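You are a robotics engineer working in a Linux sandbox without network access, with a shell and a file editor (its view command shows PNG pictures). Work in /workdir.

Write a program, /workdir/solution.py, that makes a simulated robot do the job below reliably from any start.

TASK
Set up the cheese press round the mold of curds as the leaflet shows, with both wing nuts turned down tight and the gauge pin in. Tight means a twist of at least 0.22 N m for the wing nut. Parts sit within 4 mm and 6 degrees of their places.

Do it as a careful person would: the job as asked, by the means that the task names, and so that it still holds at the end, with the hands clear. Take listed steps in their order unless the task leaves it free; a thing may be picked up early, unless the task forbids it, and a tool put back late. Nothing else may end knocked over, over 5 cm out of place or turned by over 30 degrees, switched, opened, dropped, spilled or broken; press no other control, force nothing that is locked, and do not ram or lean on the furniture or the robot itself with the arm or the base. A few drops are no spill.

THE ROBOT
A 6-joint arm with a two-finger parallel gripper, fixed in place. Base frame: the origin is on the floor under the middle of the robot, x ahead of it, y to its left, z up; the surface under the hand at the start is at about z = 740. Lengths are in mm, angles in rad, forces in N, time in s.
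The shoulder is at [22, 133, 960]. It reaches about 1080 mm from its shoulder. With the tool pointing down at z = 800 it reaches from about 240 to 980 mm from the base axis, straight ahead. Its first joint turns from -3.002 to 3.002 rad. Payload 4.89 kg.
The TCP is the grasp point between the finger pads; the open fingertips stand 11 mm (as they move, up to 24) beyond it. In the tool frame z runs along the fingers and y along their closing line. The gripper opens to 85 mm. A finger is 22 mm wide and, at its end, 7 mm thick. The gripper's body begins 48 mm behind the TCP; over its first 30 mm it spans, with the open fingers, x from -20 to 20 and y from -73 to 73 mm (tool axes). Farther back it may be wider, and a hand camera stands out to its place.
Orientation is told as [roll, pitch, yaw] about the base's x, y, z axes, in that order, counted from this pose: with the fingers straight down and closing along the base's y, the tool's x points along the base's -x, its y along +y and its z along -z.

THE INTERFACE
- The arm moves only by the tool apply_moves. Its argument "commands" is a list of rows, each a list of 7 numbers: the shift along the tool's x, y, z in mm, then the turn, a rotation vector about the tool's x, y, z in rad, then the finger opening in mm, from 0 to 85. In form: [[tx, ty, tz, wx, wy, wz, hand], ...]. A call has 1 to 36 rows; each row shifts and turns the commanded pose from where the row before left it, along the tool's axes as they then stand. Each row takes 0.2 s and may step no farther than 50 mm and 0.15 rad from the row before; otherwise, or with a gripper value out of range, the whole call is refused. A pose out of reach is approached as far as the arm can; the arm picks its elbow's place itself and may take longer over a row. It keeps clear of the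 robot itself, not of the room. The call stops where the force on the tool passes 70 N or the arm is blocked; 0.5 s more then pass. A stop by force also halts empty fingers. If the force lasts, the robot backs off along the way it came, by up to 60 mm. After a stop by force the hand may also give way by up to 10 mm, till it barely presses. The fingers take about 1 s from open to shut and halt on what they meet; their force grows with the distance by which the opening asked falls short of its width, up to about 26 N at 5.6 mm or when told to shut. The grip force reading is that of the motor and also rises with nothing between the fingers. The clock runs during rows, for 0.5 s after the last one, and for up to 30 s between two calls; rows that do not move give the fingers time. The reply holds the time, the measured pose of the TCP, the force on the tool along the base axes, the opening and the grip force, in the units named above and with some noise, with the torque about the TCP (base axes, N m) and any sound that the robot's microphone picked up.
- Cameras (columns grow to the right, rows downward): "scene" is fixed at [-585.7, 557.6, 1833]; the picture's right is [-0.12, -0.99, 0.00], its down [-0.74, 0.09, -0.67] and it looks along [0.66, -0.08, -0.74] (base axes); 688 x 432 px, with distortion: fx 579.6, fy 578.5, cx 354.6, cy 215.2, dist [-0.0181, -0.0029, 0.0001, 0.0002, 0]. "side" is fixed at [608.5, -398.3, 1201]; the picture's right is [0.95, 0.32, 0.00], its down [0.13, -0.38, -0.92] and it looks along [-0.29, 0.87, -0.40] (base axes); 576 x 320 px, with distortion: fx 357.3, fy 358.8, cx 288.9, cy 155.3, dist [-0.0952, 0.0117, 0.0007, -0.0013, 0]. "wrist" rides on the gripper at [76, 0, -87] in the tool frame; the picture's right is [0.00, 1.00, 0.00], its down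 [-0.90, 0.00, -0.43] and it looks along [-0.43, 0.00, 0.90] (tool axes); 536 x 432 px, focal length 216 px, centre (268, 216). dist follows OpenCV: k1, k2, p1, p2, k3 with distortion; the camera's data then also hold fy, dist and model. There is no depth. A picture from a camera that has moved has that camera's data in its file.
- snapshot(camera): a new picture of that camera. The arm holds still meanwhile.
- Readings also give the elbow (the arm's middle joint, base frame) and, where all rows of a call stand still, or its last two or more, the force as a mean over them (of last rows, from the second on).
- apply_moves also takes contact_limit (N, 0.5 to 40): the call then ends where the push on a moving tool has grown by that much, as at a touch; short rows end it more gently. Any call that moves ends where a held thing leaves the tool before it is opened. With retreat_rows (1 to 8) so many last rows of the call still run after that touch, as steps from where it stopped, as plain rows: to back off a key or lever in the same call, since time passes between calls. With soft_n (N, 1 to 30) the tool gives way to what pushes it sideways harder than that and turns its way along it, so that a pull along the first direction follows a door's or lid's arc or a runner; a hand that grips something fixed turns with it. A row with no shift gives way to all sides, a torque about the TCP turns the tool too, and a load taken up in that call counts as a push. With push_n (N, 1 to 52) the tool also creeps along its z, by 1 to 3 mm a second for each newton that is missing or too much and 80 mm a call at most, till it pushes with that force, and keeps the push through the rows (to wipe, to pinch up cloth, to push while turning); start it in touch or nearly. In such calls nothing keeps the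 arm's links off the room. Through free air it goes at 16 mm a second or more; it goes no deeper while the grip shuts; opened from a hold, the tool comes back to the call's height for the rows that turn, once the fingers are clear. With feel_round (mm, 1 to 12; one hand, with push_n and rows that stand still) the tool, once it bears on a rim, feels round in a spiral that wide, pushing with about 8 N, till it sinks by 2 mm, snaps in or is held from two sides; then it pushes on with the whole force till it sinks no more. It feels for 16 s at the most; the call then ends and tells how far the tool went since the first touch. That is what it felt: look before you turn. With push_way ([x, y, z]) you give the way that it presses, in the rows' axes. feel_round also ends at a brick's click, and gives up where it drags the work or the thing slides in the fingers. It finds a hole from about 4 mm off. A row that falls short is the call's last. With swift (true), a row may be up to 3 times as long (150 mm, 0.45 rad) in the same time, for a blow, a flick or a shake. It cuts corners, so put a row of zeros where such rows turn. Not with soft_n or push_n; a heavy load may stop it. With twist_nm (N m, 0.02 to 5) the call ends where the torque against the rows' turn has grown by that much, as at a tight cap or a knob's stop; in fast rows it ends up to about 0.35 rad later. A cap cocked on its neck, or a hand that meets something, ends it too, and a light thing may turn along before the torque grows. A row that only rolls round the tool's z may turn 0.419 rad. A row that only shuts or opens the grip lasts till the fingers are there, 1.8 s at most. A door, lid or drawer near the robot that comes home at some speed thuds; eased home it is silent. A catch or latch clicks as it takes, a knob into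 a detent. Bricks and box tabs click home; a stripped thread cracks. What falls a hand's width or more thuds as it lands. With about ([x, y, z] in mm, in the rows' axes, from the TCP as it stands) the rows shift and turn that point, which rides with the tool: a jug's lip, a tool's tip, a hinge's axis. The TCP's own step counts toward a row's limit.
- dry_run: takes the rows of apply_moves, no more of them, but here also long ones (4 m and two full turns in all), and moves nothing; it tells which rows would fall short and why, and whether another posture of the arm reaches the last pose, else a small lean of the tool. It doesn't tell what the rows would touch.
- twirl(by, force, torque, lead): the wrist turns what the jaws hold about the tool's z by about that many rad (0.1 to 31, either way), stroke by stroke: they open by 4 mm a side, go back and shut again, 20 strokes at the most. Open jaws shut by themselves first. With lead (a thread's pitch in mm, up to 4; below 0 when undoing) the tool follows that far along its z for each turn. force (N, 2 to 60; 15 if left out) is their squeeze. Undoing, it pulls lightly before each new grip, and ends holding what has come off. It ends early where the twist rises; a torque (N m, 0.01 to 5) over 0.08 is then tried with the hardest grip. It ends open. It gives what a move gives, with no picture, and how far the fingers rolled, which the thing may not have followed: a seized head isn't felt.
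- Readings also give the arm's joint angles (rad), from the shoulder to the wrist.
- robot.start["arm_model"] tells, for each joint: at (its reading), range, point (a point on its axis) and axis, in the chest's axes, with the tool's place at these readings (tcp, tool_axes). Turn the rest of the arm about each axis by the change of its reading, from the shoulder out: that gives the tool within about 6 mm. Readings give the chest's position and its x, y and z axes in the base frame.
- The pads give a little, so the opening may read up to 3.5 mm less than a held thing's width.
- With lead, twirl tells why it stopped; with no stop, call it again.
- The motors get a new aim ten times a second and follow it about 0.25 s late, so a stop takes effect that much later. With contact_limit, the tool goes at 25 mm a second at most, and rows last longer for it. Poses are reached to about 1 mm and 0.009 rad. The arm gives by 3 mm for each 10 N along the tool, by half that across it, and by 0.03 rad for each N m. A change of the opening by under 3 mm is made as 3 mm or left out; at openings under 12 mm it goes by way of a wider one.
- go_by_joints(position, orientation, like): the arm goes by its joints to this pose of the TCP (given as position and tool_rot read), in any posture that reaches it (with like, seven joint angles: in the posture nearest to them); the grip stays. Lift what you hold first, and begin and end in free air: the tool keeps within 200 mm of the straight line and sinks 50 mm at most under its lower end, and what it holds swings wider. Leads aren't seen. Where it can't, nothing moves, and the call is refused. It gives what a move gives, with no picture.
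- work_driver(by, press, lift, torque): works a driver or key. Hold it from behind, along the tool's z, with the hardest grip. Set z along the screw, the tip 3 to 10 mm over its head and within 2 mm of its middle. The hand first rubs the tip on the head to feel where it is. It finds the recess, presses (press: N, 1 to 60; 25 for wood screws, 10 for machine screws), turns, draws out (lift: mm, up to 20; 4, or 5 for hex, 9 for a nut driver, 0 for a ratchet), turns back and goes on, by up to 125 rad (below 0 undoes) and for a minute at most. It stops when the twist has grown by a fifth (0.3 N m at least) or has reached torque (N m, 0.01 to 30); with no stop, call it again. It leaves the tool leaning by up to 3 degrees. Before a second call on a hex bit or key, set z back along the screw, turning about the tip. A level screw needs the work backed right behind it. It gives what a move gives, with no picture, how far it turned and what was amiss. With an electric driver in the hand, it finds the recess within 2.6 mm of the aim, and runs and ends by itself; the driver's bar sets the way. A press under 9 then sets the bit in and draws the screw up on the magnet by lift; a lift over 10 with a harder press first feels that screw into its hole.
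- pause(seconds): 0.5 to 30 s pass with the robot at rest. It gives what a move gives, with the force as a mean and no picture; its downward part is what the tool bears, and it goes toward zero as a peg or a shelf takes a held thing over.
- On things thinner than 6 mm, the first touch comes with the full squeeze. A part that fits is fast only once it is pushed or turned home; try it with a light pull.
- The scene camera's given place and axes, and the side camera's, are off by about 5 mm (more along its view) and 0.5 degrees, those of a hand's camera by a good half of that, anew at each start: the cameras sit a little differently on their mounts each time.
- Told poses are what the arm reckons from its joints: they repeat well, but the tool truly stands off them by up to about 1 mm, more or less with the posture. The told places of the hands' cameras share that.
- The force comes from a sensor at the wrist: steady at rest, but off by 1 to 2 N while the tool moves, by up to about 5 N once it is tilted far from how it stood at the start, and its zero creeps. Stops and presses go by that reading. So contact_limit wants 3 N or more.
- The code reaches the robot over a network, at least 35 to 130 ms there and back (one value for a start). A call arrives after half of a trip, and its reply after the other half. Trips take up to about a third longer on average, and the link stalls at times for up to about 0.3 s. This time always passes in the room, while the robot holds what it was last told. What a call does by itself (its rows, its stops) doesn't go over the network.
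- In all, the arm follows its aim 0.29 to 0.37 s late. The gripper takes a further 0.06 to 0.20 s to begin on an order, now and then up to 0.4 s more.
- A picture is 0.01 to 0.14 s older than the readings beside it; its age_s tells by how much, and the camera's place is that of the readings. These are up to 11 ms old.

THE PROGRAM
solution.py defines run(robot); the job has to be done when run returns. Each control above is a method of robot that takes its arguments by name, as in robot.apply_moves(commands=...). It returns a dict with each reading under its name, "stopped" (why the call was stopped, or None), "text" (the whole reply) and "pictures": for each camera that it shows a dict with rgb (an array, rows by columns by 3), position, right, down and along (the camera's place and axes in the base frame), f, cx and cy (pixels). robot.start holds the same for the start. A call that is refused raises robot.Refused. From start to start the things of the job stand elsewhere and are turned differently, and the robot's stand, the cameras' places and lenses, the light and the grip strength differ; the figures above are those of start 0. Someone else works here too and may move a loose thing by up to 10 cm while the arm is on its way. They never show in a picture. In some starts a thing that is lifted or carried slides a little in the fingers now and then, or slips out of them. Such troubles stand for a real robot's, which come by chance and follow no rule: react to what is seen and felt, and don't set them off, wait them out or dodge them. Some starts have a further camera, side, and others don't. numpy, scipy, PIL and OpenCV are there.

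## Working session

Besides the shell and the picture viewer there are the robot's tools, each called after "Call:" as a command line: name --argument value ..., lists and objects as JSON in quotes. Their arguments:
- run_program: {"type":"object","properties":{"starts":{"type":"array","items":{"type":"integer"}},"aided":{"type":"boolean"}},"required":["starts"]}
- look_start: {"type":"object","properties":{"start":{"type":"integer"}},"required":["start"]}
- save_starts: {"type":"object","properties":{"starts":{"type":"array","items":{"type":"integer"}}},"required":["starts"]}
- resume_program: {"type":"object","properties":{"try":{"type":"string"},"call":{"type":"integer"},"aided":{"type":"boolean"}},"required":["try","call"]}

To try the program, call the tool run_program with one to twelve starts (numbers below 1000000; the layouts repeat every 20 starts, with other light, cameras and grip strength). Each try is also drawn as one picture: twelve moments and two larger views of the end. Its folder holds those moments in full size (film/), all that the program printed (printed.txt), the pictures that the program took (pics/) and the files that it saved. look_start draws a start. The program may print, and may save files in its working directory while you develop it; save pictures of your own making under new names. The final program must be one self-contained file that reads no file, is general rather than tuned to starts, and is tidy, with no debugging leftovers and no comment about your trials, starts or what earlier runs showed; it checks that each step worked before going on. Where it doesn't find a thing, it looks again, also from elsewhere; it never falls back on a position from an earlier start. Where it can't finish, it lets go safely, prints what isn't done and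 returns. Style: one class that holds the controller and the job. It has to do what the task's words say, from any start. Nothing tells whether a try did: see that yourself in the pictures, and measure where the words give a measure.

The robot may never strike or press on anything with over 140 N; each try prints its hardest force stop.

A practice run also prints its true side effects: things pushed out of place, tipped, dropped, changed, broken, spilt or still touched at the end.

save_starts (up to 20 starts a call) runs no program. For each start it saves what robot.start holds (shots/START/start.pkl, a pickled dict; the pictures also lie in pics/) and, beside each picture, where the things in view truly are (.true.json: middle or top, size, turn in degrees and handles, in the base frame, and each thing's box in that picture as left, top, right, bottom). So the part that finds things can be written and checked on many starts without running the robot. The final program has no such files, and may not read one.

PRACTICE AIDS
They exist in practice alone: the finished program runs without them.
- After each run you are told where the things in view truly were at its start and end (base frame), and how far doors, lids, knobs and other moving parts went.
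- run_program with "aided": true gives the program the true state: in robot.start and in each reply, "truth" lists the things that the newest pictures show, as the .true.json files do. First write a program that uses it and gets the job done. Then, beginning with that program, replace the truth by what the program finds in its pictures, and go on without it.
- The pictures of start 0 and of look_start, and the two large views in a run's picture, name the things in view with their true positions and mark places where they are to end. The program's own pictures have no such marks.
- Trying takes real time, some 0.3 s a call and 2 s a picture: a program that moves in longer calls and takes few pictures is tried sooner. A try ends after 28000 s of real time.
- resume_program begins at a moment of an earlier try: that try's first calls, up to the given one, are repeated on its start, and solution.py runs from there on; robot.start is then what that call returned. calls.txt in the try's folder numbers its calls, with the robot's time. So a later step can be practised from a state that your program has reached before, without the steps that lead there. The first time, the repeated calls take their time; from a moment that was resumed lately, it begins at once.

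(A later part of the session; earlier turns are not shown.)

View /workdir/pics/m.png

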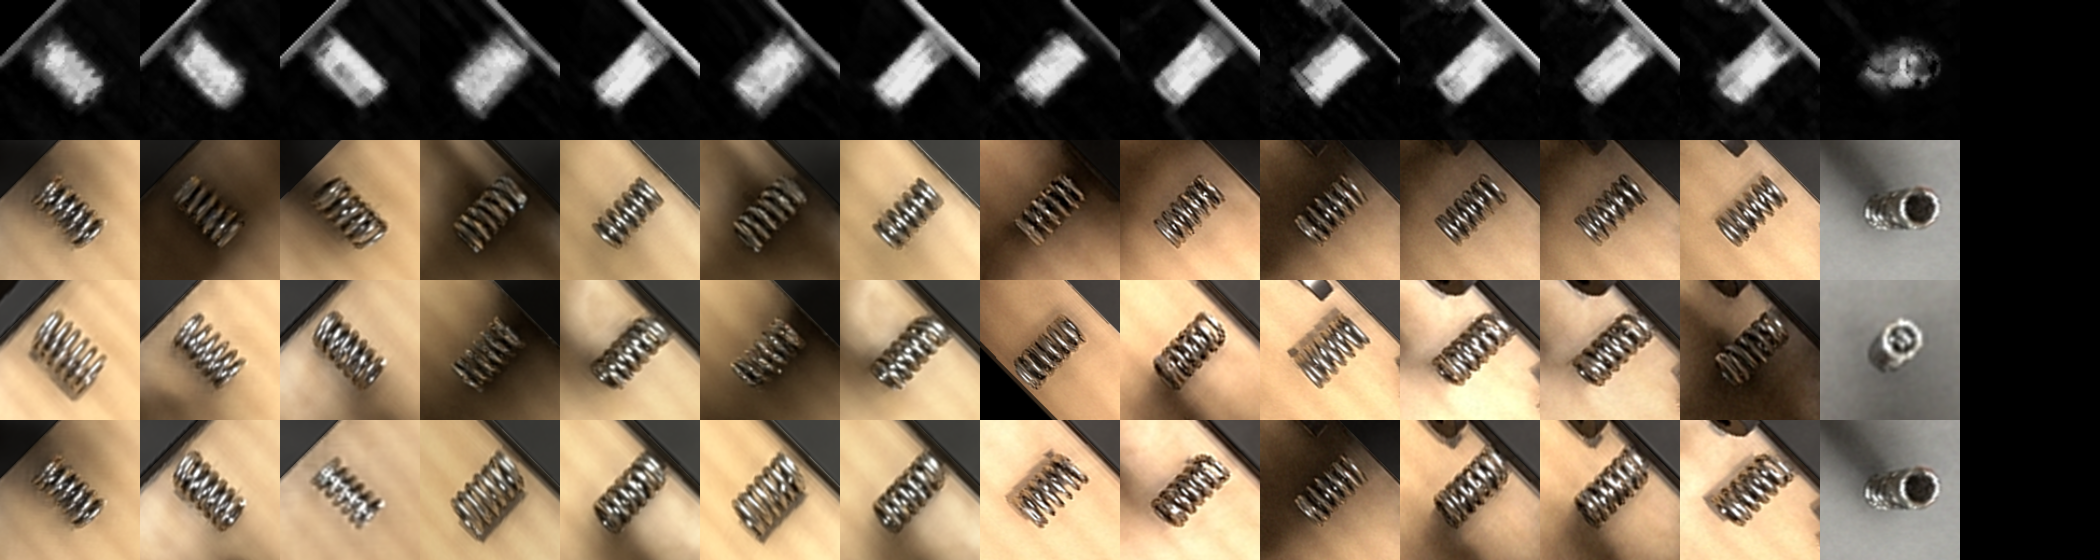

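```bash
cd /workdir && ls && wc -l src/*.py
```

```text
__pycache__
build.py
cal.py
ck
collect.py
core.py
dev.py
devlib.py
geo.py
mock.py
mont.py
o1.py
o10.py
o11.py
o2.py
o3.py
o4.py
o5.py
o6.py
o7.py
o8.py
o9.py
off.py
ortho.py
pics
runs
rv.py
shots
show.sh
solution.py
src
start0
sv.sh
t1.py
t2.py
t3.py
t4.py
t5.py
t6.py
t7.py
t8.py
tdev.py
tool_list.py
viz.py
  205 src/1_geometry.py
  153 src/2_parts.py
  331 src/3_vision.py
   62 src/4_arm.py
  220 src/5_control.py
  209 src/6_search.py
  303 src/7_hands.py
  114 src/8_job.py
 1597 total
```

```bash
cd /workdir && cat src/1_*.py src/2_*.py
```

```text
"""Sets up a cheese press round a mold of curds, step by step as its leaflet shows.

Every part is known by its shape and found by fitting that shape to the edges in the hand
camera's pictures. Lengths are in mm, angles in rad, and poses are 4 x 4 matrices.
"""
from collections import Counter
from contextlib import suppress
from functools import lru_cache
from itertools import islice, product
from types import SimpleNamespace

import cv2
import numpy as np
from scipy.spatial import cKDTree
from scipy.spatial.transform import Rotation

X, Y, Z = np.eye(3)
DOWN = np.diag([-1.0, 1.0, -1.0])       # the tool's axes at zero roll, pitch and yaw


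# ---------------------------------------------------------------------------- geometry

def unit(vector):
    vector = np.asarray(vector, float)
    return vector / (np.sqrt(np.einsum("...i,...i", vector, vector))[..., None] + 1e-12)


def turn(vector):
    """The rotation matrix of a rotation vector."""
    return cv2.Rodrigues(np.asarray(vector, float))[0]


def rotvec(matrix):
    return Rotation.from_matrix(matrix[:3, :3]).as_rotvec()


def pose(place=(0, 0, 0), axes=np.eye(3)):
    matrix = np.eye(4)
    matrix[:3, :3], matrix[:3, 3] = axes, place
    return matrix


def inverse(frame):
    return pose(-frame[:3, :3].T @ frame[:3, 3], frame[:3, :3].T)


def carry(frame, points):
    """Points given in a frame, in that frame's parent."""
    return np.asarray(points, float) @ frame[:3, :3].T + frame[:3, 3]


def shifted(frame, by):
    return pose(frame[:3, 3] + by, frame[:3, :3])


def heading(vector):
    return np.arctan2(vector[1], vector[0])


def bearing(angle):
    """The level direction at this angle from x."""
    return np.array([np.cos(angle), np.sin(angle), 0.0])


def angle_between(a, b):
    return np.arccos(np.clip(unit(a) @ unit(b), -1, 1))


def swing(a, b):
    """The smallest rotation that takes direction a to direction b."""
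    axis = np.cross(a, b)
    if np.linalg.norm(axis) < 1e-9:
        axis = np.cross(a, unit([0.6, 0.7, 0.1]))
    return turn(unit(axis) * angle_between(a, b))


def flat_distance(a, b):
    return np.hypot(a[0] - b[0], a[1] - b[1])


def facing_away(frame):
    """A level pose, turned round if need be so that its y points away from the robot."""
    return frame @ pose(axes=turn(np.pi * (frame[:2, 1] @ frame[:2, 3] < 0) * Z))


def levelled(frame):
    """The nearest pose whose z is upright or upside down."""
    return pose(frame[:3, 3], swing(frame[:3, 2], np.copysign(1, frame[2, 2]) * Z) @ frame[:3, :3])


def tube(inner, outer, low, high, x=0.0):
    """An upright tube, or with inner = 0 a cylinder."""
    return SimpleNamespace(inner=inner, outer=outer, low=low, high=high, x=x, planes=None,
                           middle=np.array([x, 0, (low + high) / 2]), radius=np.hypot(outer, (high - low) / 2))


def prism(polygon, low, high, axes=np.eye(3)):
    """A convex polygon (corners anticlockwise) drawn out along the third of the axes."""
    corners = np.array(polygon, float)
    sides = np.roll(corners, -1, axis=0) - corners
    normals = unit(np.c_[sides[:, 1], -sides[:, 0], np.zeros(len(sides))])
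    reach = np.r_[(normals[:, :2] * corners).sum(1), high, -low]
    return SimpleNamespace(corners=corners, low=low, high=high, axes=axes, reach=reach[:, None],
                           planes=np.r_[normals, [Z, -Z]] @ axes.T, middle=axes @ (*corners.mean(0), (low + high) / 2),
                           radius=np.hypot(np.linalg.norm(corners - corners.mean(0), axis=1).max(), (high - low) / 2))


def box(x, y, z, chamfer=0.0):
    (x0, x1), (y0, y1), c = sorted(x), sorted(y), chamfer
    corners = [(x0 + c, y0), (x1 - c, y0), (x1, y0 + c), (x1, y1 - c),
               (x1 - c, y1), (x0 + c, y1), (x0, y1 - c), (x0, y0 + c)]
    return prism(corners if c else corners[::2], *sorted(z))


def pierced(solid, points, sight, skin=0.25):
    """Which of the lines from the points along their sights pass through a solid; both are 3 x n."""
    if solid.planes is not None:
        rate = solid.planes @ sight
        cut = (solid.reach - skin - solid.planes @ points) / rate
        return np.where(rate < 0, cut, 0).max(0) < np.where(rate > 0, cut, 1).min(0)
    ends = ((np.array([[solid.low + skin], [solid.high - skin]]) - points[2]) / sight[2]).clip(0, 1)
    enter, leave, start, step = ends.min(0), ends.max(0), points[:2] - solid.middle[:2, None], sight[:2]
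    nearest = (-(start * step).sum(0) / (step * step).sum(0)).clip(enter, leave)
    near, a, b = (np.hypot(*(start + t * step)) for t in (nearest, enter, leave))
    return (enter < leave) & (near < solid.outer - skin) & (np.maximum(a, b) > solid.inner + skin)


def hidden(blockers, points, eye):
    """Which of the points are hidden from the eye by blockers, each of them (solids, pose)."""
    rays, covered = unit(points - eye), np.zeros(len(points), bool)
    for solids, frame in blockers:
        own_eye = (eye - frame[:3, 3]) @ frame[:3, :3]
        for solid in solids:
            way = frame[:3, :3] @ (solid.middle - own_eye)
            room = way @ way - solid.radius ** 2
            near = np.flatnonzero(~covered & (rays @ way > (np.sqrt(room) if room > 0 else -np.inf)))
            if len(near):
                ends = frame[:3, :3].T @ (points[near] - frame[:3, 3]).T
                covered[near] = pierced(solid, ends, own_eye[:, None] - ends + 1e-9)
    return covered


def distance_to(solids, points):
    """About how far each point lies outside the solids; below zero inside them."""
    nearest = np.full(len(points), np.inf)
    for solid in solids:
        if solid.planes is None:
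            radius = np.hypot(points[:, 0] - solid.x, points[:, 1])
            gaps = [radius - solid.outer, solid.inner - radius if solid.inner else -radius - 99,
                    points[:, 2] - solid.high, solid.low - points[:, 2]]
        else:
            gaps = solid.planes @ points.T - solid.reach
        nearest = np.minimum(nearest, np.max(gaps, axis=0))
    return nearest


def circle(radius, z, step, x=0.0):
    """Points on a level circle, each followed by its tangent."""
    angles = np.linspace(0, 2 * np.pi, max(12, int(2 * np.pi * radius / step)), endpoint=False)
    c, s, zero = np.cos(angles), np.sin(angles), np.zeros(len(angles))
    return np.c_[x + radius * c, radius * s, z + zero, -s, c, zero]


def line(a, b, step):
    """Points on a straight edge, each followed by its tangent."""
    a, b = np.asarray(a, float), np.asarray(b, float)
    count = max(1, round(np.linalg.norm(b - a) / step))
    along = (np.arange(count)[:, None] + 0.5) / count
    return np.c_[a + along * (b - a), np.tile(unit(b - a), (count, 1))]


def rims(solid, step, levels=None):
    """The edges round a solid's two end faces, or round its cuts at other levels."""
    levels = (solid.low, solid.high) if levels is None else levels
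    if solid.planes is None:
        return np.vstack([circle(r, z, step, solid.x)
                          for r in (solid.inner, solid.outer) if r for z in levels])
    return np.vstack([line(solid.axes @ (*a, z), solid.axes @ (*b, z), step) for z in levels
                      for a, b in zip(solid.corners, np.roll(solid.corners, -1, axis=0))])


def skin_points(solids, step):
    """Points spread over the solids' sides and tops."""
    points = []
    for solid in solids:
        levels = np.linspace(solid.low, solid.high, 2 + int((solid.high - solid.low) / step))
        points.append(rims(solid, step, levels)[:, :3])
        if solid.planes is not None or not solid.inner:
            rim = rims(solid, 2 * step, [solid.high])[:, :3]
            middle = rim.mean(0)
            rings = np.linalg.norm(rim - middle, axis=1).min() // (2 * step) + 1
            points += [middle + (rim - middle) * k / rings for k in np.arange(rings)]
    return np.vstack(points)


def shape(solids, step, marks=(), edges=None):
    """A part: its solids, and the edges that show on it, with round marks (radius, z, x)."""
    edges = [rims(solid, step) for solid in solids] if edges is None else edges
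    edges = np.vstack(edges + [circle(r, z, min(step, 2.0) if r < 10 else step, x) for r, z, x in marks])
    edges = edges[distance_to(solids, edges[:, :3]) > -0.2]
    skin = skin_points(solids, 5.0)
    return SimpleNamespace(solids=solids, edges=edges, step=step, skin=skin,
                           radius=np.linalg.norm(skin, axis=1).max())


# ---------------------------------------------------------------------------- the parts and the hand

ROD_X, ROD_TOP, BOARD = 95.0, 176.0, 26.0     # the base's origin is the middle of its top face
MAT = 12.0                                    # the mat's thickness
PITCH, HUB = 1.25, 16.6                       # of a nut's thread, and the width of its hub
RUN = 5 * 2 * np.pi                           # about how far a nut turns from its rod's tip to its seat
TIGHT = 0.5                                   # N m; leaves a margin over the 0.22 that is asked for

STEPS = [   # part, its place along the base, its height over the board, how far it is lowered in, its guide
    SimpleNamespace(kind=kind, x=x, height=height, drop=drop, guide=guide)
    for kind, places, height, drop, guide in [
        ("dish", [0], 11.7, 3, "base"),
        ("mold", [0], 37, 3, "dish"),
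        ("follower", [0], 58.7, 25, "mold"),
        ("pusher", [0], 73, 19, "follower"),
        ("press bar", [0], 100, 84, "rod"),
        ("seat", [ROD_X, -ROD_X], 112, 68, "rod"),
        ("spring", [ROD_X, -ROD_X], 132, 60, "rod"),
        ("top bar", [0], 154, 28, "rod"),
        ("collar", [ROD_X, -ROD_X], 164, 16, "rod"),
        ("nut", [ROD_X, -ROD_X], 182.5, 4, "rod"),
        ("pin", [0], 180, 52, "top bar")]
    for x in places]


def wing(side):
    corners = [(7.5, -7.7), (17, -4.5), (21, 3), (19.7, 9.8), (15.7, 10.3), (7.5, 1.0)]
    return prism(corners, -1.5, 1.5, np.c_[side * X, Z, -side * Y])


PARTS = {
    "base": shape([box((-130, 130), (-75, 75), (-BOARD, 0), 9), tube(66.3, 71.7, 0, 3)]
                  + [tube(0, 4, 0, ROD_TOP - 1, x) for x in (-ROD_X, ROD_X)], 5.0,
                  [(r, z, x) for x in (-ROD_X, ROD_X) for r, z in ((8, 2), (3, ROD_TOP))]),
    "dish": shape([tube(62, 65, -11, 11), tube(0, 63, -11, -8), tube(46, 49, -9, -5)], 4.0),
    "mold": shape([tube(42, 45, -32.5, 32.5), tube(0, 42, -32.5, 7)], 3.0),
    "follower": shape([tube(0, 40.8, -14.5, -6.5), tube(0, 12.5, -6.5, 14)], 2.5),
    "pusher": shape([tube(0, 27, -18, 18.5)], 2.5),
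    "press bar": shape([box((-115, 115), (-17, 17), (-8, 8))], 4.0, [(4.6, 8, x) for x in (-ROD_X, ROD_X)]),
    "seat": shape([tube(4.8, 12.7, -3.2, 3.2)], 1.5),
    "spring": shape([tube(6.2, 8.5, -15, 15)], 1.5, [(8.5, z, 0) for z in (-9, -3, 3, 9)]),
    "top bar": shape([box((-115, 115), (-14, 14), (-6, 6))], 4.0, [(4.6, 6, -ROD_X), (5.5, 6, 0), (4.6, 6, ROD_X)]),
    "collar": shape([tube(4.8, 10.6, -3.3, 3.3)], 1.5),
    "nut": shape([tube(4, 8.3, -10.5, 1.5), wing(1), wing(-1)], 1.5),
    "pin": shape([tube(0, 4.2, -73, -5), tube(0, 9, -5, 5.5)], 2.0, [(7.3, 7, 0)]),
    "stand": shape([tube(5.5, 16.5, -7, 7)], 2.0),
    "rod": shape([tube(0, 4, -60, -1)], 1.5, [(3, 0, 0)]),
    "mat": shape([box((-420, 420), (-160, 160), (-MAT, 0), 12)], 12.0),
    "leaflet": shape([box((-250, 250), (0, 6), (0, 300))], 20.0),
}


def fingertip(opening):
    """How far the fingertips stand beyond the TCP at this opening."""
    return np.sqrt(57.1 ** 2 - (opening / 2 - 5) ** 2) - 32.2


@lru_cache(maxsize=None)
def hand(opening):
    """The solids of the hand in the tool frame, and points on those that may come near a top."""
    tip, half = fingertip(opening), opening / 2
    solids = [box((38, 99), (-14, 14), (-124, -82)), box((-54, -28), (-16, 16), (-117, -80)),
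              tube(0, 40, -200, -97), box((-20, 20), (-43, 43), (-98, -48))]
    for side in (1, -1):
        solids += [box((-11, 11), (side * half, side * (half + 7)), (tip - 38, tip)),
                   box((-8, 8), (side * (half + 5), side * (half + 14)), (tip - 38, tip - 9)),
                   box((-19, 19), (side * half, side * (half + 33)), (-50, tip - 36)),
                   box((-19, 19), (side * 10, side * max(66, half + 33)), (-92, -48))]
    return SimpleNamespace(solids=solids, skin=np.vstack([rims(solid, 3.0) for solid in solids])[:, :3])


def open_pads():
    """The open finger pads, with the edges of them that the hand camera sees."""
    solids, edges = [], []
    for side in (1, -1):
        near, far, back, tip = side * 42.65, side * 49.3, -26.2, 10.3
        solids.append(box((-11, 11), (near, far), (back, tip)))
        path = [(-11, near, -12), (-11, near, tip), (11, near, tip), (11, far, tip),
                (11, far, back), (11, near, back), (11, near, tip)]
        edges += [line(a, b, 1.3) for a, b in zip(path, path[1:])]
    return shape(solids, 1.3, edges=edges)


def pinch(centre, closing, approach, width, depth, direct=True):
    """A way to take a part: the fingertips go so deep past the middle of the two contacts.

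    Only a direct pinch leaves the part free to be put in its place.
    """
    return SimpleNamespace(frame=pose(centre, np.c_[np.cross(closing, approach), closing, approach]),
                           width=width, depth=depth, direct=direct)


def across(z, width, depth):
    """The pinches across a round part."""
    return [pinch(z * Z, way, -Z, width, depth) for way in ROUND]


def endways(z, width, approach):
    """The pinches of a part's two ends."""
    return [pinch(z * Z, side * Z, approach, width, 6, False) for side in (1, -1)]


PADS = open_pads()
ROUND = [bearing(angle) for angle in np.radians(np.arange(0, 360, 15))]
PINCHES = {
    "dish": [pinch(63.5 * side * way + 4 * Z, way, -Z, 4, 6) for way in ROUND for side in (1, -1)],
    "mold": [pinch(43.5 * side * way + 22 * Z, way, -Z, 4, 10) for way in ROUND for side in (1, -1)],
    "follower": across(5, 25, 8),
    "pusher": across(10, 54, 8),
    "press bar": [pinch(x * X, side * Y, -Z, 34, 6) for x in (0, 12, -12, 24, -24) for side in (1, -1)],
    "seat": across(0, 25.6, 6) + endways(0, 8, X),
    "spring": across(4, 17, 7) + endways(0, 32, X),
    "top bar": [pinch(x * X, side * Y, -Z, 28, 5) for x in (0, 12, -12, 24, -24) for side in (1, -1)],
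    "collar": across(0, 21.6, 6) + endways(0, 8, X),
    "nut": [pinch(3.5 * Z, side * X, -Z, 42, 6) for side in (1, -1)] + endways(-2.5, 15, Y),
    "pin": across(0, 18, 6),
}
LARGE = ("dish", "mold", "follower", "press bar", "top bar", "pusher")
SMALL = ("seat", "spring", "collar", "nut", "pin")
BARS = ("press bar", "top bar")
REVERSIBLE = ("seat", "spring", "collar")


def make_thing(kind, frame):
    """A part at a pose. Once it is in place it gets its step; the rest is a nut's progress."""
    return SimpleNamespace(kind=kind, part=PARTS[kind], pose=frame, step=None, turned=0.0, stiff=False, tight=False)


def resting(height, tilt=0, step=360, span=360, rolls=(0,)):
    """Poses of a part whose middle is so high over a top, with its axis tilted by so many degrees."""
    return [pose(height * Z, turn(yaw * Z) @ turn(np.radians(tilt) * X) @ turn(np.radians(roll) * Z))
            for yaw in np.radians(np.arange(0, span, step)) for roll in rolls]


RESTING = {     # how each part may lie about; the first pose is the upright one
    "mat": resting(MAT),
    "base": resting(BOARD),
    "dish": resting(11),
    "mold": resting(32.5),
    "follower": resting(14.5) + resting(12, 14, 45),
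    "pusher": resting(19) + resting(15, 21, 45),
    "press bar": resting(8),
    "top bar": resting(6),
    "pin": resting(73) + resting(9, 86, 6),
    "seat": resting(4) + resting(12.5, 48, 30) + resting(13, 90, 22.5, 180),
    "collar": resting(4) + resting(11, 48, 30) + resting(11, 90, 22.5, 180),
    "spring": resting(16) + resting(14, 68, 30),
    "nut": (resting(10.5, 0, 15, 180) + resting(8.5, 90, 15, rolls=(0, 18, -18)) + resting(9.5, 90, 30, rolls=(40, -40))
            + resting(10, 140, 20) + resting(10.5, 180, 15, 180)),
}
TELLTALE = {"mat": 0, "base": 1, "dish": 11, "mold": 32.5, "follower": -6.5, "pusher": 18.5,
            "press bar": 8, "top bar": 6, "pin": 6}       # the level of the edges that give a part away
```

```bash
cd /workdir && cat src/3_*.py
```

```text
# ---------------------------------------------------------------------------- vision

FREE = (30, 30, 30, 1, 1, 1)              # slacks for fitting: any pose nearby,
LEVEL = (30, 30, 0.01, 1e-5, 1e-5, 1)     # one that keeps its height and lean,
LYING = (30, 30, 0.3, 0.3, 1e-5, 1)       # or one that may also roll about the first axis


def find_edges(rgb):
    """Places, normals' angles and weights of a picture's sharp edges; soft shadows are left out."""
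    fine, wide = cv2.GaussianBlur(rgb, (0, 0), 0.6), cv2.GaussianBlur(rgb, (0, 0), 2.5)
    gx, gy, wx, wy = (cv2.Scharr(im, -1, dx, 1 - dx, scale=1 / 32) for im in (fine, wide) for dx in (1, 0))
    xx, yy, xy = (gx * gx).mean(2), (gy * gy).mean(2), (gx * gy).mean(2)
    angle = 0.5 * np.arctan2(2 * xy, xx - yy)
    size = np.sqrt(0.5 * (xx + yy + np.hypot(xx - yy, 2 * xy)))
    c, s = np.cos(angle), np.sin(angle)
    slope = np.sqrt(((wx * c[..., None] + wy * s[..., None]) ** 2).mean(2))
    rows, cols = np.indices(size.shape, np.float32)
    ahead, behind = (cv2.remap(size, cols + k * c, rows + k * s, cv2.INTER_CUBIC) for k in (1, -1))
    floor = np.percentile(size[:250], 25)
    strength = (size - slope - 0.5 * floor) / (wide.mean(2) + 25)
    keep = (size >= ahead) & (size > behind) & (strength > 0.005)
    offset = 0.5 * (ahead - behind)[keep] / (2 * size - ahead - behind)[keep]
    places = np.c_[cols[keep] + offset * c[keep], rows[keep] + offset * s[keep]]
    return places, angle[keep], np.clip(strength[keep] / 0.025, 0, 1)


def make_view(picture, camera, blockers=()):
    """A picture made ready for fitting; blockers are (solids, pose) of things in the way."""
    rgb = np.asarray(picture["rgb"], np.float32)
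    places, angles, weights = find_edges(rgb)
    doubled = np.c_[np.cos(2 * angles), np.sin(2 * angles)]
    field = np.zeros((*rgb.shape[:2], 2), np.float32)
    cols, rows = np.clip(places.round().astype(int), 0, (rgb.shape[1] - 1, rgb.shape[0] - 1)).T
    field[rows, cols] = doubled * weights[:, None]
    return SimpleNamespace(
        rgb=cv2.GaussianBlur(rgb, (0, 0), 0.8), camera=camera, blockers=list(blockers), picture=picture,
        focal=np.array([picture["f"], picture.get("fy", picture["f"])]), dist=picture.get("dist"),
        centre=np.array([picture["cx"], picture["cy"]]) - 0.5, size=np.array(rgb.shape[1::-1]),
        places=places, doubled=doubled, weights=weights, field=field, blurred={},
        tree=cKDTree(np.c_[places, 2.0 * doubled]))


def behind(view, blockers, keep=2):
    """The same view with other things in the way; the first two, the hand and its load, stay."""
    return SimpleNamespace(**{**vars(view), "blockers": view.blockers[:keep] + blockers})


def told_camera(picture):
    return pose(picture["position"], np.c_[picture["right"], picture["down"], picture["along"]])


def project(view, points):
    """Pixels of points in the base frame; far outside the picture for those behind the camera."""
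    local = (points - view.camera[:3, 3]) @ view.camera[:3, :3]
    flat = local[..., :2] / np.maximum(local[..., 2:], 1e-3)
    if view.dist is not None:
        r2 = np.minimum((flat * flat).sum(-1, keepdims=True), 1.5)
        flat = flat * (1 + view.dist[0] * r2 + view.dist[1] * r2 * r2)
    return flat * view.focal + view.centre


def in_picture(view, pixels, margin=3):
    inside = (pixels > margin) & (pixels < view.size - 1 - margin)
    return inside[..., 0] & inside[..., 1]


def visible(view, points):
    """Which points lie in the picture with no known thing before them."""
    seen = in_picture(view, project(view, points))
    seen[seen] = ~hidden(view.blockers, points[seen], view.camera[:3, 3])
    return seen


def look_up(image, pixels):
    """The image's values at the nearest pixels."""
    cols = np.clip(pixels[..., 0] + 0.5, 0, image.shape[1] - 1).astype(np.intp)
    rows = np.clip(pixels[..., 1] + 0.5, 0, image.shape[0] - 1).astype(np.intp)
    return image[rows, cols]


def edge_field(view, blur):
    """Near edges, a vector of up to unit length at twice the angle of their normal."""
    if blur not in view.blurred:
        field = cv2.GaussianBlur(view.field, (0, 0), blur) * np.float32(2.6 * blur)
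        view.blurred[blur] = field / np.maximum(1, np.linalg.norm(field, axis=2, keepdims=True))
    return view.blurred[blur]


def outline(part, frame, view):
    """The part's edges that this view should show: points, pixels and normals in the picture."""
    eye = carry(inverse(frame), view.camera[:3, 3])
    edges = [part.edges]
    for solid in part.solids:
        if solid.planes is None and solid.high - solid.low > 5:
            ratio = solid.outer / flat_distance(eye, (solid.x, 0))
            for side in (1, -1) if ratio < 0.9 else ():
                angle = heading(eye - solid.x * X) + side * np.arccos(ratio)
                foot = solid.x * X + solid.outer * bearing(angle)
                edges.append(line(foot + solid.low * Z, foot + solid.high * Z, part.step))
    edges = np.vstack(edges)
    edges = edges[~hidden([(part.solids, np.eye(4))], edges[:, :3], eye)]
    points = carry(frame, edges[:, :3])
    pixels = project(view, points)
    along = project(view, points + 0.1 * edges[:, 3:] @ frame[:3, :3].T) - pixels
    length = np.linalg.norm(along, axis=1) * np.linalg.norm(points - view.camera[:3, 3], axis=1)
    keep = visible(view, points) & (length > 0.03 * view.focal[0])
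    return points[keep], pixels[keep], unit(along[keep, ::-1] * (-1, 1))


def double_angle(normals):
    return np.c_[normals[:, 0] ** 2 - normals[:, 1] ** 2, 2 * normals[:, 0] * normals[:, 1]]


def match(view, pixels, normals, reach):
    """For each point of an outline, how far off the nearest like edge is and how well it agrees."""
    doubled = double_angle(normals)
    _, index = view.tree.query(np.c_[pixels, 2.0 * doubled])
    offset = view.places[index] - pixels
    across = (offset * normals).sum(1)
    aside = np.maximum((offset * offset).sum(1) - across ** 2 - 0.6, 0)
    parallel = np.clip((view.doubled[index] * doubled).sum(1), 0, 1) ** 2
    return across, view.weights[index] * parallel * np.exp(-0.5 * (across ** 2 + 0.5 * aside) / reach ** 2)


def agreement(part, frame, views, reach=0.8):
    """The share of the part's outline that the pictures show, from 0 to 1."""
    found = [match(view, *outline(part, frame, view)[1:], reach)[1] for view in views]
    found = np.concatenate(found)
    return found.sum() / (len(found) + 8)


def equations(view, frame, points, normals, reach):
    """Weighted rates of an outline's pixels by its part's shift and turn, and how far they are off."""
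    pixels = project(view, points)
    across, weight = match(view, pixels, normals, reach)
    rate = 10 * np.stack([((project(view, points + 0.1 * step) - pixels) * normals).sum(1)
                          for step in np.eye(3)], axis=1)
    root = np.sqrt(weight)
    return np.c_[rate, np.cross(points - frame[:3, 3], rate)] * root[:, None], across * root


def nudged(frame, step):
    return pose(frame[:3, 3] + step[:3], turn(step[3:]) @ frame[:3, :3])


def fit(part, frame, views, slack=FREE, axes=np.eye(3), reaches=(2.5, 1.7, 1.2, 0.9, 0.7)):
    """Moves a pose until the part's outline lies on the edges.

    slack tells how far the pose may well be off, along and about the given axes.
    """
    spread = np.kron(np.eye(2), axes)
    stiffness = spread @ np.diag(1 / np.square(slack)) @ spread.T
    first = frame
    for reach in reaches:
        outlines, seen_at = [(view, *outline(part, frame, view)) for view in views], frame
        for _ in range(2):
            normal = stiffness + np.diag([0.02, 0.02, 0.02, 4, 4, 4])
            pull = stiffness @ np.r_[first[:3, 3] - frame[:3, 3], rotvec(first @ inverse(frame))]
            for view, points, _, normals in outlines:
                rate, off = equations(view, frame, carry(frame @ inverse(seen_at), points), normals, reach)
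                normal, pull = normal + rate.T @ rate, pull + rate.T @ off
            frame = nudged(frame, np.linalg.solve(normal, pull))
    return frame


def sweep(part, frame, views, shifts, blur, count=60):
    """A rough agreement of the part with the pictures, for each of many shifts of its pose."""
    total, weight = np.zeros(len(shifts)), 0.0
    for view in views:
        points, _, normals = outline(part, frame, view)
        if len(points) >= 8:
            pick = np.linspace(0, len(points) - 1, min(count, len(points))).astype(int)
            field = look_up(edge_field(view, blur), project(view, points[pick] + shifts[:, None]))
            total += (field * double_angle(normals[pick])).sum(2).mean(1) * len(points)
            weight += len(points)
    return total / (weight + 8)


def grid(reach, step):
    """Level shifts within a circle."""
    x, y = np.mgrid[-(reach // step):reach // step + 1, -(reach // step):reach // step + 1] * step
    inside = np.hypot(x, y) <= reach
    return np.c_[x[inside], y[inside], np.zeros(inside.sum())]


def chart(middle, half, step=2.0):
    """The cells of a level map: its middle's pose and its half lengths along that pose's x and y."""
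    y, x = np.mgrid[-half[1]:half[1] + 1:step, -half[0]:half[0] + 1:step]
    return SimpleNamespace(cells=carry(middle, np.dstack([x, y, 0 * x])), axes=middle[:3, :3], step=step)


def mapped(views, area, z, measure):
    """The mean of what measure(view, cells) tells of a map's cells at heights z; near views count more."""
    cells = area.cells * (1, 1, 0) + np.multiply.outer(z, Z)
    total, count = 0.0, 0.1
    for view in views:
        weight = (250 / np.linalg.norm(cells - view.camera[:3, 3], axis=2)) ** 2
        weight *= visible(view, cells.reshape(-1, 3)).reshape(weight.shape)
        total, count = total + weight * measure(view, cells), count + weight
    return total / count


def edge_directions(view, cells):
    """The edges at a map's cells, as complex numbers at twice the angle of their normals on the map."""
    pixels = project(view, cells)
    field = look_up(edge_field(view, 1.2), pixels) @ (1, 1j)
    normals = np.dstack([np.cos(np.angle(field) / 2), np.sin(np.angle(field) / 2)])
    dy, dx = ((rate * normals).sum(2) for rate in np.gradient(pixels, axis=(0, 1)))
    return abs(field) * np.exp(2j * np.arctan2(dy, dx))


def stripes(view, cells):
    """How plainly the picture is finely striped at a map's cells."""
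    grey = np.log(view.rgb.mean(2) + 20)
    light, dark = (cv2.morphologyEx(grey, way, np.ones((7, 7))) for way in (cv2.MORPH_CLOSE, cv2.MORPH_OPEN))
    return look_up(light - dark, project(view, cells)).clip(0, 0.6)


def oddness(view, cells):
    """How far the colour at each of a map's cells differs from that on all four sides of it."""
    colour = np.log(look_up(view.rgb, project(view, cells)) + 20)
    around = cv2.blur(colour, (4, 4))
    return np.min([np.linalg.norm(colour - np.roll(around, by, axis), axis=2)
                   for by in (10, -10) for axis in (0, 1)], axis=0).clip(0, 0.7)


def peaks(score, apart, count):
    """Rows and columns of the highest peaks that lie so many cells apart."""
    tops = np.argwhere(score >= cv2.dilate(score, np.ones((2 * apart + 1,) * 2)))
    return sorted(map(tuple, tops), key=lambda top: -score[top])[:count]


def likely_matches(field, area, points, weights, yaws, count):
    """The level poses at which a pattern of points suits a map best; weights(yaw) are the points' own."""
    half, scores = int(np.linalg.norm(points, axis=1).max() / area.step) + 2, []
    layers = [cv2.GaussianBlur(part(field).astype(np.float32), (0, 0), 1.0) for part in (np.real, np.imag)]
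    for yaw in yaws:
        cols, rows = (points @ turn(yaw * Z).T / area.step + half + 0.5).astype(int).T[:2]
        kernel = np.zeros((2 * half + 1, 2 * half + 1), np.complex64)
        np.add.at(kernel, (rows, cols), weights(yaw))
        scores.append(sum(cv2.filter2D(layer, -1, part(kernel).copy(), borderType=cv2.BORDER_CONSTANT)
                          for layer, part in zip(layers, (np.real, np.imag))))
    best = np.argmax(scores, axis=0)
    return [pose(area.cells[top] * (1, 1, 0), turn(yaws[best[top]] * Z) @ area.axes)
            for top in peaks(np.max(scores, axis=0), 8, count)]


def likely_poses(kind, views, area, floor, count=3):
    """Upright poses on a floor at which a large part's telltale edges seem to show."""
    part, z = PARTS[kind], floor + RESTING[kind][0][2, 3]
    edges = part.edges[abs(part.edges[:, 2] - TELLTALE[kind]) < 2.5]
    normals = -double_angle(edges[:, 3:]) @ (1, 1j)
    yaws = [0.0] if part.solids[0].planes is None else np.arange(0, np.pi, min(0.05, 6 / part.radius))
    field = mapped(views, area, z + TELLTALE[kind], edge_directions)
    return [shifted(frame, z * Z) for frame in likely_matches(
        field, area, edges[:, :3], lambda yaw: normals * np.exp(2j * yaw), yaws, count)]


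def lying_spring(views, place):
    """Where a spring may lie near a place on a floor: its coils make a striped patch."""
    area, points = chart(pose(place), (32, 32), 1.0), chart(pose(), (13, 21), 0.5).cells.reshape(-1, 3)
    inside = (abs(points) < (9, 16.5, 1)).all(1)
    field = mapped(views, area, place[2] + 8.5, stripes)
    frame = likely_matches(field, area, points, lambda _: inside - inside.mean(), np.arange(0, np.pi, 0.05), 1)[0]
    return shifted(frame, place[2] * Z) @ resting(8.5, 90)[0]


def likely_places(views, area, z):
    """Small spots that stand out from what is round them, the plainest first."""
    odd = mapped(views, area, z, oddness)
    odd = cv2.GaussianBlur(odd, (0, 0), 6 / area.step) - cv2.GaussianBlur(odd, (0, 0), 25 / area.step)
    return [area.cells[top] * (1, 1, 0) + z[top] * Z for top in peaks(odd, 4, 30) if odd[top] > 0.07]


def evidence(part, frame, views):
    """By how much, in mm a view, the outline that shows outweighs that which is missing."""
    found = np.concatenate([match(view, *outline(part, frame, view)[1:], 0.8)[1] for view in views])
    return (found - 0.3).sum() * part.step / len(views)


def cross_evidence(part, frame, views):
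    """The evidence apart from each view's main direction; a straight edge of something else gives none."""
    total = 0.0
    for view in views:
        _, pixels, normals = outline(part, frame, view)
        found, doubled = match(view, pixels, normals, 0.8)[1], double_angle(normals)
        total += (found - 0.3)[doubled @ unit(found @ doubled) < 0.5].sum()
    return total * part.step / len(views)


def best_pose(part, guesses, views, shifts):
    """The pose that suits the views best, starting from guesses that may be off by the shifts."""
    rough = []
    for guess in guesses:
        scores = sweep(part, guess, views, shifts, 1.3, 50)
        rough.append((scores.max(), shifted(guess, shifts[scores.argmax()])))
    rough[1:] = sorted(rough[1:], key=lambda item: -item[0])[:1 + min(3, len(rough) // 8)]
    fits = [fit(part, frame, views, (10, 10, 3, 0.3, 0.3, 1)) for _, frame in rough]
    return max(fits, key=lambda frame: evidence(part, frame, views))


def correct(views, change):
    for view in views:
        view.camera = view.camera @ change


def calibrate_roughly(views):
    """Shifts the views' camera to where the open finger pads look as they do."""
    shifts = np.vstack([grid(12, 1.0) + z * Z for z in np.arange(-21, 22, 1.5)])
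    scores = sum(sweep(PADS, view.tool, [behind(view, [], 0)], -shifts @ view.camera[:3, :3].T, 1.3) for view in views)
    correct(views, pose(shifts[scores.argmax()]))


def calibrate(views, thing):
    """Fits the views' camera to the open finger pads and to a level thing of known height.

    That thing's place is fitted along with it.
    """
    for reach in np.repeat((4, 3, 2, 1.4, 1, 0.7), 3):
        normal, pull = np.diag([0.02, 0.02, 0.02, 100, 100, 100, 0.02, 0.02, 1e6, 1e12, 1e12, 100]), np.zeros(12)
        for view in views:
            for seen_in, part, frame, weight, loose in ((view, thing.part, thing.pose, 1, 1),
                                                        (behind(view, [], 0), PADS, view.tool, 4, 0)):
                points, _, normals = outline(part, frame, seen_in)
                rate, off = equations(view, frame, points, normals, reach)
                axes, lever = view.camera[:3, :3], frame[:3, 3] - view.camera[:3, 3]
                row = np.c_[-rate[:, :3] @ axes, -(rate[:, 3:] + np.cross(lever, rate[:, :3])) @ axes, loose * rate]
                normal, pull = normal + weight * row.T @ row, pull + weight * row.T @ off
        step = np.linalg.solve(normal, pull)
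        correct(views, nudged(np.eye(4), step[:6]))
        thing.pose = nudged(thing.pose, step[6:])
```

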